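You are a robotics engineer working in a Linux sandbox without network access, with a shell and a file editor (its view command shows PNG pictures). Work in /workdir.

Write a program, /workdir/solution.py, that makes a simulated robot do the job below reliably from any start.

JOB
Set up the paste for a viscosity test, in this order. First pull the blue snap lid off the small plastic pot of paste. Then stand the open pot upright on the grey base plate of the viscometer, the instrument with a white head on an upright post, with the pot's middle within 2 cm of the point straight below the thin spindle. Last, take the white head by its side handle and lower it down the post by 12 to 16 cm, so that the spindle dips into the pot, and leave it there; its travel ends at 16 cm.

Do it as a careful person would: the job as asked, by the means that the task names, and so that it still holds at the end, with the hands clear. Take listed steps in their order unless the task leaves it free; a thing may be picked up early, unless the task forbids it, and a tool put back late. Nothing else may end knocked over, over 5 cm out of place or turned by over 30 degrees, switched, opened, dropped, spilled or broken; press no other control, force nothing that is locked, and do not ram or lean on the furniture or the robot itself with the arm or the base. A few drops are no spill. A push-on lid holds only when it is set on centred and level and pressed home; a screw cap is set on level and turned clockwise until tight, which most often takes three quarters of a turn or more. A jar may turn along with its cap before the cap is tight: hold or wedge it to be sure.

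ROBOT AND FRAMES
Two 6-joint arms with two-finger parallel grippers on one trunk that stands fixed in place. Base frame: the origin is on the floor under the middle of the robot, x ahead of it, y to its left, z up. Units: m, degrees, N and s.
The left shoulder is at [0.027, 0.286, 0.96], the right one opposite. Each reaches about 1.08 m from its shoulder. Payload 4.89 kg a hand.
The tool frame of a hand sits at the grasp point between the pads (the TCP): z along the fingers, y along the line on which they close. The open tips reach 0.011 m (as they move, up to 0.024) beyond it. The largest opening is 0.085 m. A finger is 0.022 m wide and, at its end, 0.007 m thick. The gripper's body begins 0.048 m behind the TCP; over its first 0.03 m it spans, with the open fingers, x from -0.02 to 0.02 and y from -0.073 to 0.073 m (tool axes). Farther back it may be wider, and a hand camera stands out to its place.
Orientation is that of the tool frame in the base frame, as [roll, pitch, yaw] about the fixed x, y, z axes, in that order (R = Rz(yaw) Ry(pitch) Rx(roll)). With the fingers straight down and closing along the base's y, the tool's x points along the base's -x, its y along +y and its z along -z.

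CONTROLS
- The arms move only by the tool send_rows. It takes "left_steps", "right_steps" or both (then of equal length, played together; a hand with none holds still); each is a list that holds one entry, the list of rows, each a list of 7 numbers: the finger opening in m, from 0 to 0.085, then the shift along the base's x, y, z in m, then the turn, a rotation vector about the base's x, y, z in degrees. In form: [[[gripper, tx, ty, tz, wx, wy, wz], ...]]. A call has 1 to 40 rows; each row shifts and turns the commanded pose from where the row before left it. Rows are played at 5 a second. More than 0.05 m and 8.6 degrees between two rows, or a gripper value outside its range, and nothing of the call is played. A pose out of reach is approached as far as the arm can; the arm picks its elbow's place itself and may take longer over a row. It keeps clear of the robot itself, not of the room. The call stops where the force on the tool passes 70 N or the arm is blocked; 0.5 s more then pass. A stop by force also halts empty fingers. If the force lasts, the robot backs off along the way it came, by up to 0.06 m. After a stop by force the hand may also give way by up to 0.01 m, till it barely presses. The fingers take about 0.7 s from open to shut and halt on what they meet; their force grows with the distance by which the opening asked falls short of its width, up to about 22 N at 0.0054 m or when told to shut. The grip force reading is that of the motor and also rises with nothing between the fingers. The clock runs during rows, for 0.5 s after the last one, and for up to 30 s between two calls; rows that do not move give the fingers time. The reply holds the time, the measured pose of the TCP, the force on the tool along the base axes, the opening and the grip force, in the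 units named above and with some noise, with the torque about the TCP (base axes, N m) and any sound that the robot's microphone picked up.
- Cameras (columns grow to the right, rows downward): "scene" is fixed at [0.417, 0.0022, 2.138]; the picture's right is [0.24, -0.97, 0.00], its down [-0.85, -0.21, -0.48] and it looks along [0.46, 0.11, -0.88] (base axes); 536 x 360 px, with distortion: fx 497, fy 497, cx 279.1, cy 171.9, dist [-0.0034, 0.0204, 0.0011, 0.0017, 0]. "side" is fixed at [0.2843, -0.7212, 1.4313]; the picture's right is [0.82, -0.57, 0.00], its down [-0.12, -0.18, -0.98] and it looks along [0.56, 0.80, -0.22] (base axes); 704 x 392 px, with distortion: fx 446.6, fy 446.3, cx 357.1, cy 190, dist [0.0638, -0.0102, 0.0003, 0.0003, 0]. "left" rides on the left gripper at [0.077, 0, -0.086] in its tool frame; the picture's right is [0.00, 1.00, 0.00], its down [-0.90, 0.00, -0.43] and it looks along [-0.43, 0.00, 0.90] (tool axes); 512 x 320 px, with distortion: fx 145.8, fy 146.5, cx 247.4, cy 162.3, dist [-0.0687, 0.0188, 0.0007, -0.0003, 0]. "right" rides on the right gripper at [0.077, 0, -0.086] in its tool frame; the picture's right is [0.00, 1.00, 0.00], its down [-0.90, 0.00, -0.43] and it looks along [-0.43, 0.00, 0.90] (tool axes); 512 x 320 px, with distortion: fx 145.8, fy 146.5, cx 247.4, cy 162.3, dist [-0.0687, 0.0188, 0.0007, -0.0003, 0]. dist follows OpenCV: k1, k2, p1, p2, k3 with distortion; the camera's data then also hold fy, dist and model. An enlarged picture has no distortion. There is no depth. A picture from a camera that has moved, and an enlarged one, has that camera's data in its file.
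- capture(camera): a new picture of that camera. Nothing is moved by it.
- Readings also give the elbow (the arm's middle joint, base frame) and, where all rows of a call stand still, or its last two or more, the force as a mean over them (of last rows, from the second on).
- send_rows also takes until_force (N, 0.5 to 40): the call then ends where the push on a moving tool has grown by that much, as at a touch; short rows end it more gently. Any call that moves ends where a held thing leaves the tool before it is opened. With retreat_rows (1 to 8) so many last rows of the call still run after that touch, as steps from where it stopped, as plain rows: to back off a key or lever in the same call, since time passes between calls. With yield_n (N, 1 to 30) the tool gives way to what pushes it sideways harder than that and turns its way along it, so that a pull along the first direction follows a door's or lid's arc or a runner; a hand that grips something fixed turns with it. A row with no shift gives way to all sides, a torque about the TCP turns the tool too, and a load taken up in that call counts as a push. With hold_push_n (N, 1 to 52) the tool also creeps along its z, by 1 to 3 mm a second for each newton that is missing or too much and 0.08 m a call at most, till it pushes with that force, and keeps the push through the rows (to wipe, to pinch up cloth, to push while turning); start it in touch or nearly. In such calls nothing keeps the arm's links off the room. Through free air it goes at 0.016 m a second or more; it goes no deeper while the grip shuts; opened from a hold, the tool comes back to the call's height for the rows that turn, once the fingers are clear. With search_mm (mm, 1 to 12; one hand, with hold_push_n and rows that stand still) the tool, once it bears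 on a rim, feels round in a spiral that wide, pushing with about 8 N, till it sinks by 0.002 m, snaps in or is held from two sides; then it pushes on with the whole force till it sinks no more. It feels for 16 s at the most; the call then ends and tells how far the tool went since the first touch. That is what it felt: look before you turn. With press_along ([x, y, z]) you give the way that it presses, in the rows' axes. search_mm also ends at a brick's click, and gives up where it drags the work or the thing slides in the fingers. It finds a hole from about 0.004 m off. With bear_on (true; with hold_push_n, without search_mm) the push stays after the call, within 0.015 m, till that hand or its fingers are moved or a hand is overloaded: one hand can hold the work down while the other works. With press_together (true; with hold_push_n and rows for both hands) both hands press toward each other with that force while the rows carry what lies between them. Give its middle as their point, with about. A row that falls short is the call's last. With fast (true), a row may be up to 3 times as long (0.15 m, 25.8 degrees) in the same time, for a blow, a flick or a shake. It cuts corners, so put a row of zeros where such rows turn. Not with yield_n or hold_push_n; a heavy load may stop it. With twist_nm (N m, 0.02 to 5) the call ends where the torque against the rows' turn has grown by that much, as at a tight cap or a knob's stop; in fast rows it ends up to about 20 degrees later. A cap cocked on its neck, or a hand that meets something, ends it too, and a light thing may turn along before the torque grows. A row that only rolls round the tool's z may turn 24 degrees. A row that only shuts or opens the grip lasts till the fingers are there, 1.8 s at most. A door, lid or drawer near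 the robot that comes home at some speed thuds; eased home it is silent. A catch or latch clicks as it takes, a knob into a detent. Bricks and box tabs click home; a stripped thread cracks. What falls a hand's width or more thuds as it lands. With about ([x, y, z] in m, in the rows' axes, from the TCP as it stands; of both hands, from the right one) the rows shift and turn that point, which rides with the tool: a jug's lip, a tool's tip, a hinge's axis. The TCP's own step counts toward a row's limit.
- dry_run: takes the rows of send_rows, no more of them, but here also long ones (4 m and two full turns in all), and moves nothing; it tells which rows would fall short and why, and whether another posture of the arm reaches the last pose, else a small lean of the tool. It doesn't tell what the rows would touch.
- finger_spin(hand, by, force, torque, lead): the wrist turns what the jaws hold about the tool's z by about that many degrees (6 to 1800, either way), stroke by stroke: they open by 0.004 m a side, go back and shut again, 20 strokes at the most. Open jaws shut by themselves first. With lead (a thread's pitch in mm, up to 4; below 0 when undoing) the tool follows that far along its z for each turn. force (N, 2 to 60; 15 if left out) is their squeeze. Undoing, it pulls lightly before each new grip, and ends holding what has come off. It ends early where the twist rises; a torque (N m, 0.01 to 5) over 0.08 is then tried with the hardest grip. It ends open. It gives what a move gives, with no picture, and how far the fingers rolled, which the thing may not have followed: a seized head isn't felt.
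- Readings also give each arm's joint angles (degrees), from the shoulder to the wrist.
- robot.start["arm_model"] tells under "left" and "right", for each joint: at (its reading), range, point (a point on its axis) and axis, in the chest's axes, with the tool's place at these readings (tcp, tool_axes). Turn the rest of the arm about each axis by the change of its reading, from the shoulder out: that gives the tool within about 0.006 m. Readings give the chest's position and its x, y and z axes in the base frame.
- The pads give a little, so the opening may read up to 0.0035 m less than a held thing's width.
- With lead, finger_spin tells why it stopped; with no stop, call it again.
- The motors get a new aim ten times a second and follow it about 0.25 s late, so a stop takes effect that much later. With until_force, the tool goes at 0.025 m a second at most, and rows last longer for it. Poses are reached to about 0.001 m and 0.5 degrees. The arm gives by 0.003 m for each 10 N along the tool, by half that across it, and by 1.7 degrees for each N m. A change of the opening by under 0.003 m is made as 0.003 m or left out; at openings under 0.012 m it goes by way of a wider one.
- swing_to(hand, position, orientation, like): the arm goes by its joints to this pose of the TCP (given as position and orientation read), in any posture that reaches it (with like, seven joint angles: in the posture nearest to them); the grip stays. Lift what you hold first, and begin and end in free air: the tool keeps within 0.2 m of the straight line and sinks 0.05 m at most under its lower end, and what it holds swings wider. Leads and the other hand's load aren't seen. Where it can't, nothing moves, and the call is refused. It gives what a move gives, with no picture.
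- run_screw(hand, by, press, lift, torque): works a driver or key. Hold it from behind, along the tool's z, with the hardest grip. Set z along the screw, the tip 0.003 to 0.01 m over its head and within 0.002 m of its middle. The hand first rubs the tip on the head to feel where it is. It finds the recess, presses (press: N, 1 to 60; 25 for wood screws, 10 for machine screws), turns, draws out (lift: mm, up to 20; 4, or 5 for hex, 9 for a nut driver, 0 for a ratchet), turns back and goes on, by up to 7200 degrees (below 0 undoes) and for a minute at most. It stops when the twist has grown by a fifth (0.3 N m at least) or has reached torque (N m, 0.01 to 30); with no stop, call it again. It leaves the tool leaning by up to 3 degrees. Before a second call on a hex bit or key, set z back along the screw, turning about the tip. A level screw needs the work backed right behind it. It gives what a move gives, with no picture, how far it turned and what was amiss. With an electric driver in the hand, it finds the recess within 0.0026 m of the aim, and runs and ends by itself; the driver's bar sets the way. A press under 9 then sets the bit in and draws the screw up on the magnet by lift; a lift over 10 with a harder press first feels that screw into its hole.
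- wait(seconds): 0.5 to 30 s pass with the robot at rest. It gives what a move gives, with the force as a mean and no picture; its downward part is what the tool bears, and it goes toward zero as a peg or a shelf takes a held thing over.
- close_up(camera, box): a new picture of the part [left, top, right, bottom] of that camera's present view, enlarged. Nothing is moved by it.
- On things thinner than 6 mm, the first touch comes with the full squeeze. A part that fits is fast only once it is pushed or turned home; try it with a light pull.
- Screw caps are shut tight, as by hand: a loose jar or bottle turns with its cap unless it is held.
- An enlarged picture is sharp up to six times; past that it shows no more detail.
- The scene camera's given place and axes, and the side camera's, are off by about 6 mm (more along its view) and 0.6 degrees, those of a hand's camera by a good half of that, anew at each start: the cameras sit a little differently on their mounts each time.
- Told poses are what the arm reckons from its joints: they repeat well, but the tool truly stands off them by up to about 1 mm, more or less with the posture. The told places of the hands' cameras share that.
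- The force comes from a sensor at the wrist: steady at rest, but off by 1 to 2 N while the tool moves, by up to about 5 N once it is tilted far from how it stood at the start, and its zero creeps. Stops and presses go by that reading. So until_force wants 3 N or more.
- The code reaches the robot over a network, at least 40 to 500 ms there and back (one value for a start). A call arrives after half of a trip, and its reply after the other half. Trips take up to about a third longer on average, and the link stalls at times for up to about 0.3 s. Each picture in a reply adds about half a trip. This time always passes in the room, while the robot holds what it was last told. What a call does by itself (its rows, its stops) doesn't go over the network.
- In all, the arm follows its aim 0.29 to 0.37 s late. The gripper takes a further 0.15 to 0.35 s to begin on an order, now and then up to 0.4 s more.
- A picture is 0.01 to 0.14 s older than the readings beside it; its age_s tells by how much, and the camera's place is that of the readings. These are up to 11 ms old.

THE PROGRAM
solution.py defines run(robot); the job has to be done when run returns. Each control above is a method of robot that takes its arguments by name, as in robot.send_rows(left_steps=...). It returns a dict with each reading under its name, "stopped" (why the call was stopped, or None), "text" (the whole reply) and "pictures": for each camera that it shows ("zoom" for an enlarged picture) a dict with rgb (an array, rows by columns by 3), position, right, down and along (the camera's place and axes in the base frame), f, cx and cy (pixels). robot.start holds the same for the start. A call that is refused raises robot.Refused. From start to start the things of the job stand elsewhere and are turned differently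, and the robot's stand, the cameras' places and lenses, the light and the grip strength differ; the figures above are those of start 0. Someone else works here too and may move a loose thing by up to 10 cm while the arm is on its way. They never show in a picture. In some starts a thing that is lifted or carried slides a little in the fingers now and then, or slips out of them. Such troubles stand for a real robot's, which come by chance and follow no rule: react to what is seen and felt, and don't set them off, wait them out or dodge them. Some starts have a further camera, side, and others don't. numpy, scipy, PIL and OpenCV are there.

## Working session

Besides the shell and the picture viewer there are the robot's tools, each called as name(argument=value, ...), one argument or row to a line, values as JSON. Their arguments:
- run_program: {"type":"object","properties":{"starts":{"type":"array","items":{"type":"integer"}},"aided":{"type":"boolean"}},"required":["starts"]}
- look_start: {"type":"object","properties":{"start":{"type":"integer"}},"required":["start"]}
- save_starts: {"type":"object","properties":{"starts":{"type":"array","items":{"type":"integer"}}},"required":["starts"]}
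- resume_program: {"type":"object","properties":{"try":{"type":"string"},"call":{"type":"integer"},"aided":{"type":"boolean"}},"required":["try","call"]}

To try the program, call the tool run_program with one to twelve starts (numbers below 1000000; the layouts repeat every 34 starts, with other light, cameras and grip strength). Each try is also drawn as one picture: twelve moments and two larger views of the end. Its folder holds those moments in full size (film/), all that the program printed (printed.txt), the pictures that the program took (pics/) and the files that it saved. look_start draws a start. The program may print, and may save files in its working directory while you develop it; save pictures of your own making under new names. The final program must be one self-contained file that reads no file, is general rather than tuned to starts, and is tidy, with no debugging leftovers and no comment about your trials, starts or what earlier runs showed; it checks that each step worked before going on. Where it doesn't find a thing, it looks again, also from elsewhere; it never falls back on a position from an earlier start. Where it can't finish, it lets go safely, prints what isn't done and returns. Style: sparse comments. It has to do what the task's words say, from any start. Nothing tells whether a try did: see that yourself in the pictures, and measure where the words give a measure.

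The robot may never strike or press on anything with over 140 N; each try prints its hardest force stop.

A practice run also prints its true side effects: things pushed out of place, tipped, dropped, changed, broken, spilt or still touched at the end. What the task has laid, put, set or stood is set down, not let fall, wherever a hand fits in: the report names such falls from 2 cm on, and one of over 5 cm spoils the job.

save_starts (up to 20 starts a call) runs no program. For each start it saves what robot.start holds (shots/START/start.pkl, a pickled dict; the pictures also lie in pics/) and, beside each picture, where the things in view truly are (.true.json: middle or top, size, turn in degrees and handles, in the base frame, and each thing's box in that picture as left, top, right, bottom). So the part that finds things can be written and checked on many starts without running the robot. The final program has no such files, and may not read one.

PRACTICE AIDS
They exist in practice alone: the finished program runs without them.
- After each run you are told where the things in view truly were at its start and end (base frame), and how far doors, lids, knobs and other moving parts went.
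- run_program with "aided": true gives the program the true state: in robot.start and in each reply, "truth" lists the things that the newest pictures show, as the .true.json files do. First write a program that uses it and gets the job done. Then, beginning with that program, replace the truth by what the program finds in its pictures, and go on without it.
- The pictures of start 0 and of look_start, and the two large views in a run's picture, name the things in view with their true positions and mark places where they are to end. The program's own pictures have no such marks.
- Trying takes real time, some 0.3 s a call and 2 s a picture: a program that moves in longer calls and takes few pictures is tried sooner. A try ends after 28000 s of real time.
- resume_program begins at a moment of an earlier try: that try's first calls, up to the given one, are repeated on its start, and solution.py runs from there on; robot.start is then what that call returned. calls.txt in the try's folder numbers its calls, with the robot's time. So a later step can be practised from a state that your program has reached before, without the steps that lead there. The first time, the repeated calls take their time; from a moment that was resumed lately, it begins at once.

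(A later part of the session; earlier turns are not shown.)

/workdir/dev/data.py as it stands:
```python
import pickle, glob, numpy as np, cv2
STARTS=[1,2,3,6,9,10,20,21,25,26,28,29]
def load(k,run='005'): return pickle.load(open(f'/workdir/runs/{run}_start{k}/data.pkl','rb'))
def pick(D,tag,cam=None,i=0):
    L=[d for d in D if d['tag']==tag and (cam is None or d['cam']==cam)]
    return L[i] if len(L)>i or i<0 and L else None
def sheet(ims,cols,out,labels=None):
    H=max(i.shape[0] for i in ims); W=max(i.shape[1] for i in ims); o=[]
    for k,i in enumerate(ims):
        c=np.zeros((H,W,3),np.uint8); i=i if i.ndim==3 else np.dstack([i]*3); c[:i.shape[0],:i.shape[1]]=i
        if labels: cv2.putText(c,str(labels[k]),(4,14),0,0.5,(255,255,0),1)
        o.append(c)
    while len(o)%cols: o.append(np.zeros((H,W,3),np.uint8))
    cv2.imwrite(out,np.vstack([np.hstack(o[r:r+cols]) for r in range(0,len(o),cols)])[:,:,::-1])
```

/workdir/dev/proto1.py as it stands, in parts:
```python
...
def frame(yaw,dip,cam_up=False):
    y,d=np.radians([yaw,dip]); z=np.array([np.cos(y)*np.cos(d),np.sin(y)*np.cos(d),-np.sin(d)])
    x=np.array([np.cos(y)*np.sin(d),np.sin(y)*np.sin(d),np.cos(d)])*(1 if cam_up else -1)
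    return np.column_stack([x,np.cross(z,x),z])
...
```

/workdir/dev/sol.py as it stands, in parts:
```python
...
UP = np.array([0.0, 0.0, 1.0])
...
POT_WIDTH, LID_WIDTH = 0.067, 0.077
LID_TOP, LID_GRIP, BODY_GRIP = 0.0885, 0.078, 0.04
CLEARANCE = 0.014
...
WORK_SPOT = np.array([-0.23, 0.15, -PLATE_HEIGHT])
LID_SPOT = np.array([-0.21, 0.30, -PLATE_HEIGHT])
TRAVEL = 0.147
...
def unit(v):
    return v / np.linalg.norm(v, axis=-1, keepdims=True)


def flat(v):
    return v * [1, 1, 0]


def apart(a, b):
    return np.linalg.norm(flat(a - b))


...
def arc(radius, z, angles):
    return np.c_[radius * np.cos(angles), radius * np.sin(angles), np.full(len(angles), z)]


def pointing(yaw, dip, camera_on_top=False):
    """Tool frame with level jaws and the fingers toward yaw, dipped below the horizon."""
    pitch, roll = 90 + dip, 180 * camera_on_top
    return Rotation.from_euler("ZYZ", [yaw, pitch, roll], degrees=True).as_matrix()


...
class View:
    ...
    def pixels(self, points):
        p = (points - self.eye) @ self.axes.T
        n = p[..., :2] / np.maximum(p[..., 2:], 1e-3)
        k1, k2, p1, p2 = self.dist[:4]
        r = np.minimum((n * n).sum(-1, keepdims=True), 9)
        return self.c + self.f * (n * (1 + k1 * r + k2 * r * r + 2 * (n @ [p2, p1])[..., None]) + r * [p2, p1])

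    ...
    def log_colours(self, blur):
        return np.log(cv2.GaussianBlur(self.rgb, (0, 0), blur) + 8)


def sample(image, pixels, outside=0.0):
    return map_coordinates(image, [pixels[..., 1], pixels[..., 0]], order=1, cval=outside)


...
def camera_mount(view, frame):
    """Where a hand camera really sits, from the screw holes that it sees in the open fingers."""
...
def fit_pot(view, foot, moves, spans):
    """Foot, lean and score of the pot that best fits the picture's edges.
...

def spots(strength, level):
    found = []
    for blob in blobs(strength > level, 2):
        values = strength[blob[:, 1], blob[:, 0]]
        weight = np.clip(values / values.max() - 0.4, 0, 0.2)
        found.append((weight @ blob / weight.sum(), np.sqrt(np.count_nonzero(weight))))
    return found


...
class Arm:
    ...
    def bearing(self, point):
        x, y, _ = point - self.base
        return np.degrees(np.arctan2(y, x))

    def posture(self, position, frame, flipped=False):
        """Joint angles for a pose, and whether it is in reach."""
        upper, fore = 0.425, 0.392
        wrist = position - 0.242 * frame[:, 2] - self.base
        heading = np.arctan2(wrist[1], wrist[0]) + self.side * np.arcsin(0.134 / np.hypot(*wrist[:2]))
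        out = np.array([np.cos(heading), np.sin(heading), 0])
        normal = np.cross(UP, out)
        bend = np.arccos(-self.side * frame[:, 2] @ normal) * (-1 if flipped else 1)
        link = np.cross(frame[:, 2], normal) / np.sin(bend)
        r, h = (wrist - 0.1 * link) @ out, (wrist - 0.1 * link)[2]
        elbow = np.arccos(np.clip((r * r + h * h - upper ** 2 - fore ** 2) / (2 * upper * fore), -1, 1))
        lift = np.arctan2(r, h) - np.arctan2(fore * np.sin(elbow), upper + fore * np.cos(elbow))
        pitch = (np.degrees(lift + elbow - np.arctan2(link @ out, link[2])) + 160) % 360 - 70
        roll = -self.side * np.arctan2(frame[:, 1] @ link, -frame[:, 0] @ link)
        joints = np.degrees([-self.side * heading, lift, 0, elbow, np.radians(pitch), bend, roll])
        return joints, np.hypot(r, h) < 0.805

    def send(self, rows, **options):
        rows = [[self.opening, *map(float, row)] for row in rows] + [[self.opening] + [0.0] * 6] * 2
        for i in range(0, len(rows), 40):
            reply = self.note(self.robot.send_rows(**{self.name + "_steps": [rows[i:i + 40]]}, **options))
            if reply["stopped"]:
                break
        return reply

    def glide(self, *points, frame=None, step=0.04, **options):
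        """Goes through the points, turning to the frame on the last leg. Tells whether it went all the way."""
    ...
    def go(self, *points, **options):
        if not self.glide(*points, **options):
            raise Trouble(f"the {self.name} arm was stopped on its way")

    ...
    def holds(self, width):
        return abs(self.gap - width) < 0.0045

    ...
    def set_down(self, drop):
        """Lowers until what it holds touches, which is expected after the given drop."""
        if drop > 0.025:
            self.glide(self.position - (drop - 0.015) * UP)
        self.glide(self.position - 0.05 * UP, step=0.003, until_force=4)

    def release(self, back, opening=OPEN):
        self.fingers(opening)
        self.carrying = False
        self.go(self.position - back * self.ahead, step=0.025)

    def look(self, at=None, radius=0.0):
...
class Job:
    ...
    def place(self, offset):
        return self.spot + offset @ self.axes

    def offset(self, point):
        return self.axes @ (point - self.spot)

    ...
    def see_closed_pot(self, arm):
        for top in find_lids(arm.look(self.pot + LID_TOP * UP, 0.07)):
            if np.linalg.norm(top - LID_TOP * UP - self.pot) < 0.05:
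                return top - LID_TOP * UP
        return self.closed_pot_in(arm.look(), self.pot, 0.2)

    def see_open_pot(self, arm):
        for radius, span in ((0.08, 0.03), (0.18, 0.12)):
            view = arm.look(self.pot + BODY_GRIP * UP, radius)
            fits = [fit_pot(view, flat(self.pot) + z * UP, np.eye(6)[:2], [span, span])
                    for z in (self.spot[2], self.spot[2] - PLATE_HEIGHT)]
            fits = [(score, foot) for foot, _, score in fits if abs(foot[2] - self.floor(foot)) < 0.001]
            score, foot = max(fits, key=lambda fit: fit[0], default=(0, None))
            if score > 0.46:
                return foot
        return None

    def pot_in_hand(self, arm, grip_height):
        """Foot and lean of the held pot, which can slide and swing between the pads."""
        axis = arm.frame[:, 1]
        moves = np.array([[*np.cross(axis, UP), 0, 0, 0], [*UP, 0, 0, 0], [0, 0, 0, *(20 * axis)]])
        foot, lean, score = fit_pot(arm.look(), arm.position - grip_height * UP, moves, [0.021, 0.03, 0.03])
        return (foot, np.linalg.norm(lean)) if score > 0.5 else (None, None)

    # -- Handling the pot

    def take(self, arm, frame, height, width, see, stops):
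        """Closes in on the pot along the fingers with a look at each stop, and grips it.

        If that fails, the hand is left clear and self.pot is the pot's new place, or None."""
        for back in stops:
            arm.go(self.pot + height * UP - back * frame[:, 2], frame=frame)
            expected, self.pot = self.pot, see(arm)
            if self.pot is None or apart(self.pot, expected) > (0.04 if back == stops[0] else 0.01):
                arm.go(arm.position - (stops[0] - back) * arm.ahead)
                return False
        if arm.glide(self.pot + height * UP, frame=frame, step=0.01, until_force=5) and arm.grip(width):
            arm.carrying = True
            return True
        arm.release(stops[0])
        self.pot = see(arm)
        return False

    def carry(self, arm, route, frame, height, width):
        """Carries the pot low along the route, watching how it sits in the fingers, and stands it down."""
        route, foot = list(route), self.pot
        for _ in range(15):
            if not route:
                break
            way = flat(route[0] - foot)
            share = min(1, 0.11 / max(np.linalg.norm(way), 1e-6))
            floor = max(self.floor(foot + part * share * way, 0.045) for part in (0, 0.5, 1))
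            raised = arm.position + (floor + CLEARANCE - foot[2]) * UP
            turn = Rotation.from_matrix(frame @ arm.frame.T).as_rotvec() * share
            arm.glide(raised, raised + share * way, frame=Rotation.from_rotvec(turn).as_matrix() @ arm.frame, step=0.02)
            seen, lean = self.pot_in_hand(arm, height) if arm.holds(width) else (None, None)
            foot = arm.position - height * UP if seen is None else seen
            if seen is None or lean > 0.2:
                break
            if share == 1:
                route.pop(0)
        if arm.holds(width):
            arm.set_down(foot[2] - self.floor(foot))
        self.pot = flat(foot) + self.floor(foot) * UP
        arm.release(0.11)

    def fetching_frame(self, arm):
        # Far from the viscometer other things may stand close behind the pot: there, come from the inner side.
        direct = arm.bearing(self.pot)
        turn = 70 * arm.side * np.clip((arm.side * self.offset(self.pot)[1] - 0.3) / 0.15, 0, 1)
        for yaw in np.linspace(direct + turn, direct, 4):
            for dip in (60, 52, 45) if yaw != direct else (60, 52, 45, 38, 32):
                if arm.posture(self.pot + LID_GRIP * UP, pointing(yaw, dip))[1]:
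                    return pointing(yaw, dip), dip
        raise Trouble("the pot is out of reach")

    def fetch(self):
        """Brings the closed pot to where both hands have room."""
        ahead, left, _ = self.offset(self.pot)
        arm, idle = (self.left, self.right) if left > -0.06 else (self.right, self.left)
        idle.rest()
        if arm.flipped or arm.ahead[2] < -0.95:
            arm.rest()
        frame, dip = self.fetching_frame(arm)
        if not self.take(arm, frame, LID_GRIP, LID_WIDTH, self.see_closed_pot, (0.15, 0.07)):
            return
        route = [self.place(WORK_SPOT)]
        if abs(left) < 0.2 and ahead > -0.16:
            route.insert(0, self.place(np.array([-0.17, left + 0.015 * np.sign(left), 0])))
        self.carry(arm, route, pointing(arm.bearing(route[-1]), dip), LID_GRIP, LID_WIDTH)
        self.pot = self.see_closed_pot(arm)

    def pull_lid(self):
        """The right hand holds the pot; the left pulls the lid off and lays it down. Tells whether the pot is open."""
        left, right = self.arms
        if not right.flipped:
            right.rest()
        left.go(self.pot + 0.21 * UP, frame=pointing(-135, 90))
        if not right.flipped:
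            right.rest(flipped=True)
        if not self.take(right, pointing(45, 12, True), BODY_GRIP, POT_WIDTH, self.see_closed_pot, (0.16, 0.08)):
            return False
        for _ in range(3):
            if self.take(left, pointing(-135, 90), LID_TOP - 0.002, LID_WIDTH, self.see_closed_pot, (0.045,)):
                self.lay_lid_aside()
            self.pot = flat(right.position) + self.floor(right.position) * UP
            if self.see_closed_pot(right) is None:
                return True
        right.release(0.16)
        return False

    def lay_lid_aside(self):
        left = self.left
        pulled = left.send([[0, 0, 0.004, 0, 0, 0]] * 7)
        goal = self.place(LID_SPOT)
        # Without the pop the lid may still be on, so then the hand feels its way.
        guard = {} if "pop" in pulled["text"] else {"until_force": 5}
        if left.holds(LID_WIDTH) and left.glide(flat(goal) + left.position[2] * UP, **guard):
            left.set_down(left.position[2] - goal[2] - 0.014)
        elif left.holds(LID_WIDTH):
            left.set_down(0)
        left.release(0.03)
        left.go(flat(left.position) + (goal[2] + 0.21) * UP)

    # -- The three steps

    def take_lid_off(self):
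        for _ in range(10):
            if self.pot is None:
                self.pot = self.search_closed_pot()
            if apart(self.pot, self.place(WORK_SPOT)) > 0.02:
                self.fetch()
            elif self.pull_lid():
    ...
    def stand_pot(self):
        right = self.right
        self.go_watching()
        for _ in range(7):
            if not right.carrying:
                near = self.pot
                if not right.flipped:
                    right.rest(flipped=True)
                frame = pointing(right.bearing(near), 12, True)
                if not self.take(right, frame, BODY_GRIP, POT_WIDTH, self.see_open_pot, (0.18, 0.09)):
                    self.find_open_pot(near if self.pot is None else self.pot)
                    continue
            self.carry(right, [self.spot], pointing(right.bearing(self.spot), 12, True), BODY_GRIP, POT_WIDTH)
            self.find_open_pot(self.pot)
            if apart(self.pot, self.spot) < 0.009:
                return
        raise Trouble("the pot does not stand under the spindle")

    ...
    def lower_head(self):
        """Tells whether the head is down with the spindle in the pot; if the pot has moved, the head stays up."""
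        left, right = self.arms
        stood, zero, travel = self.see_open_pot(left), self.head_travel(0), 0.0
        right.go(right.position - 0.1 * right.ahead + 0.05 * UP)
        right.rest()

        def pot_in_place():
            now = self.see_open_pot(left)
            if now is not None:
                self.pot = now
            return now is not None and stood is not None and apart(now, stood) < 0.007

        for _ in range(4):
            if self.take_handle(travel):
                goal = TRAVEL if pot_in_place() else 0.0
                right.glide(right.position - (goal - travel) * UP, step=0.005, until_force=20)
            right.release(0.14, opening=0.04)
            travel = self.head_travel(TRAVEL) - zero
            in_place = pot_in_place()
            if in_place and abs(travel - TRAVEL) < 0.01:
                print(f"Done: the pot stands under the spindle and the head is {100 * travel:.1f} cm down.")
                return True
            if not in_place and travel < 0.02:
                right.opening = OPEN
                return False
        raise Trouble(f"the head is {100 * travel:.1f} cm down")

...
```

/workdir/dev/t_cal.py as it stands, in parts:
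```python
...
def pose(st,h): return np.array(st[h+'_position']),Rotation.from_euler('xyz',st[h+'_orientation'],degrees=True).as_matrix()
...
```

```bash
cd /workdir/dev && python3 - <<'E'
s=open('sol.py').read()
def rep(a,b):
    global s
    assert s.count(a)==1,(s.count(a),a)
    s=s.replace(a,b)
rep('''def spots(strength, level):''','''def is_covered(view, foot):
    """Whether something blue hides the far half of the pot's mouth."""
    x, y, _ = foot - view.eye
    mouth = np.vstack([arc(r, 0.085, np.arctan2(y, x) + np.linspace(-1.3, 1.3, 15)) for r in (0.012, 0.02, 0.028)])
    r, _, b = view.log_colours(1).transpose(2, 0, 1)
    return (sample(b - r, view.pixels(foot + mouth)) > 0.27).mean() > 0.25


def spots(strength, level):''')
rep('''np.eye(6)[:2], [span, span])''','''np.eye(6)[:3], [span, span, 0])''')
rep('''            fits = [(score, foot) for foot, _, score in fits if abs(foot[2] - self.floor(foot)) < 0.001]
            score, foot = max(fits, key=lambda fit: fit[0], default=(0, None))
            if score > 0.46:
                return foot
''','''            foot, _, score = max(fits, key=lambda fit: fit[2])
            if score > 0.52 and abs(foot[2] - self.floor(foot)) < 0.008:
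                return foot
''')
i=s.index('    def pot_in_hand'); j=s.index('    # -- Handling the pot')
s=s[:i]+'''    def pot_in_hand(self, arm, height):
        """Foot of the held pot, which can slide and swing between the pads, and its lowest point's height."""
        axis, usual = arm.frame[:, 1], arm.position - height * UP
        moves = np.array([[*np.cross(axis, UP), 0, 0, 0], [*UP, 0, 0, 0], [0, 0, 0, *(20 * axis)]])
        foot, lean, score = fit_pot(arm.look(), usual, moves, [0.021, 0.03, 0.03])
        if score < 0.5:
            return usual, usual[2] - 0.01
        return foot, foot[2] - POT_WIDTH / 2 * np.sin(max(np.linalg.norm(lean) - 0.15, 0))

'''+s[j:]
rep('''            if self.pot is None or apart(self.pot, expected) > (0.04 if back == stops[0] else 0.01):
''','''            if (self.pot is None or apart(self.pot, expected) > (0.04 if back == stops[0] else 0.01)
                    or not arm.posture(self.pot + height * UP, frame, arm.flipped, slack=0.003)[1]):
''')
rep('def posture(self, position, frame, flipped=False):','def posture(self, position, frame, flipped=False, slack=0.0):')
rep('np.hypot(r, h) < 0.805','np.hypot(r, h) < 0.803 + slack')
i=s.index('    def carry('); j=s.index('    def fetching_frame')
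s=s[:i]+'''    def carry(self, arm, route, frame, height, width):
        """Carries the pot low along the route, with a look at each stop at how it sits, and stands it down."""
        foot, lowest = self.pot, self.pot[2]
        for stop, goal in enumerate(route):
            way = flat(goal - foot)
            floor = max(self.floor(foot + part * way, 0.04) for part in np.linspace(0, 1, 6))
            raised = arm.position + (floor + CLEARANCE - lowest) * UP
            turn = Rotation.from_matrix(frame @ arm.frame.T).as_rotvec() / (len(route) - stop)
            arm.glide(raised, raised + way, frame=Rotation.from_rotvec(turn).as_matrix() @ arm.frame, step=0.02)
            if not arm.holds(width):
                foot = arm.position
                break
            foot, lowest = self.pot_in_hand(arm, height)
        else:
            arm.set_down(lowest - self.floor(foot))
        self.pot = flat(foot) + self.floor(foot) * UP
        arm.release(0.11)

'''+s[j:]
rep('''        route = [self.place(WORK_SPOT)]
        if abs(left) < 0.2 and ahead > -0.16:
            route.insert(0, self.place(np.array([-0.17, left + 0.015 * np.sign(left), 0])))
''','''        corners = [self.pot, self.place(WORK_SPOT)]
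        if abs(left) < 0.2 and ahead > -0.16:
            corners.insert(1, self.place(np.array([-0.17, left + 0.015 * np.sign(left), 0])))
        route = [p for a, b in zip(corners, corners[1:]) for p in np.linspace(a, b, int(apart(a, b) / 0.15) + 2)[1:]]
''')
rep('''            if self.see_closed_pot(right) is None:
''','''            if right.holds(POT_WIDTH) and not is_covered(right.look(), self.pot):
''')
i=s.index('    def lay_lid_aside'); j=s.index('    # -- The three steps')
s=s[:i]+'''    def lay_lid_aside(self):
        left, goal = self.left, self.place(LID_SPOT)
        popped = "pop" in left.send([[0, 0, 0.004, 0, 0, 0]] * 5)["text"]
        over = left.position + 0.008 * UP
        beside = over + 0.1 * unit(flat(goal - over))
        # Without the pop the lid may still be on, so then the hand feels its way.
        if left.holds(LID_WIDTH):
            left.glide(over, beside, goal + 0.03 * UP, **({} if popped else {"until_force": 5}))
        if left.holds(LID_WIDTH):
            left.set_down(0)
        left.release(0.03)
        left.go(flat(left.position) + (goal[2] + 0.21) * UP)

'''+s[j:]
rep('''            self.carry(right, [self.spot], pointing(right.bearing(self.spot), 12, True), BODY_GRIP, POT_WIDTH)
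''','''            route = [self.spot]
            if self.offset(self.pot)[0] < -0.17:
                route.insert(0, self.place(np.array([-0.145, 0.03, 0])))
            self.carry(right, route, pointing(right.bearing(self.spot), 12, True), BODY_GRIP, POT_WIDTH)
''')
rep('goal = TRAVEL if pot_in_place() else 0.0','goal = TRAVEL + 0.003 if pot_in_place() else 0.0')
open('sol.py','w').write(s)
E
cat > t_off.py <<'E'
import sol, numpy as np, pickle
from data import *
from t_cal import pose
np.set_printoptions(precision=2,suppress=True,linewidth=200)
def views(k,run='005'):
    D=load(k,run); M={h:sol.camera_mount(sol.View(pick(D,'start',h)['pic'],np.zeros(3)),pose(pick(D,'start',h)['st'],h)[1]) for h in('left','right')}
    for d in D:
        if d['cam'] in M:
            t,R=pose(d['st'],d['cam']); d['view']=sol.View(d['pic'],t+R@M[d['cam']]); d['R']=R; d['tcp']=t
        else: d['view']=sol.View(d['pic'])
    return D
if __name__=='__main__':
  for k in STARTS:
    D=views(k); o=[]
    for tag in('held_lid','held_open'):
        d=pick(D,tag,'right'); o.append(bool(sol.is_covered(d['view'],d['tcp']*[1,1,0]+[0,0,0.83])))
    for cam in('right','left'):
        d=pick(D,'open_zoom',cam); P=np.array(d['T']['mixing cup']['centre'])-[0,0,0.043]
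        for dz in(0.002,-0.016):
            f,_,sc=sol.fit_pot(d['view'],P+[0.001,0.001,dz],np.eye(6)[:3],[0.03,0.03,0]); o.append(f'{(f-P)*1000} {sc:.2f}' if dz>0 else f'({sc:.2f})')
    print(k,*o)
  P=[[pickle.load(open(f'../shots/{k}/start.pkl','rb'))[h+'_position'] for h in('left','right')] for k in range(40)]; print(np.min(P,0),np.max(P,0))
E
python3 t_off.py; cat sol.py harness.py > ../solution.py
```

```text
1 True False [-2. -2.  1.] 0.77 (0.32) [-1.  3.  1.] 0.78 (0.47)
2 True False [-3. -0.  3.] 0.68 (0.26) [-3.  4.  1.] 0.79 (0.50)
3 True False [-1.  1.  1.] 0.70 (0.31) [-5.  1.  1.] 0.73 (0.47)
6 True False [-1. -2.  1.] 0.68 (0.29) [-4.  5. -1.] 0.78 (0.55)
9 True False [-2.  1.  1.] 0.76 (0.34) [-1.  1.  0.] 0.77 (0.52)
10 True False [-1. -2.  1.] 0.73 (0.34) [-2. -0.  3.] 0.81 (0.48)
20 True False [-1. -1.  1.] 0.71 (0.33) [-4.  7.  0.] 0.79 (0.56)
21 True False [-1. -1.  1.] 0.72 (0.31) [-6.  8.  0.] 0.73 (0.52)
25 True False [0. 0. 0.] 0.60 (0.28) [-3.  4.  1.] 0.72 (0.50)
26 True False [-1.  1.  2.] 0.73 (0.33) [-3.  3.  2.] 0.72 (0.46)
28 True False [-1.  0.  0.] 0.71 (0.35) [-3.  1.  1.] 0.76 (0.48)
29 True False [-1.  0.  2.] 0.70 (0.32) [-2. -2.  0.] 0.79 (0.54)
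[[ 0.32  0.08  1.4 ]
 [ 0.33 -0.2   1.4 ]] [[ 0.38  0.22  1.44]
 [ 0.38 -0.07  1.44]]
```

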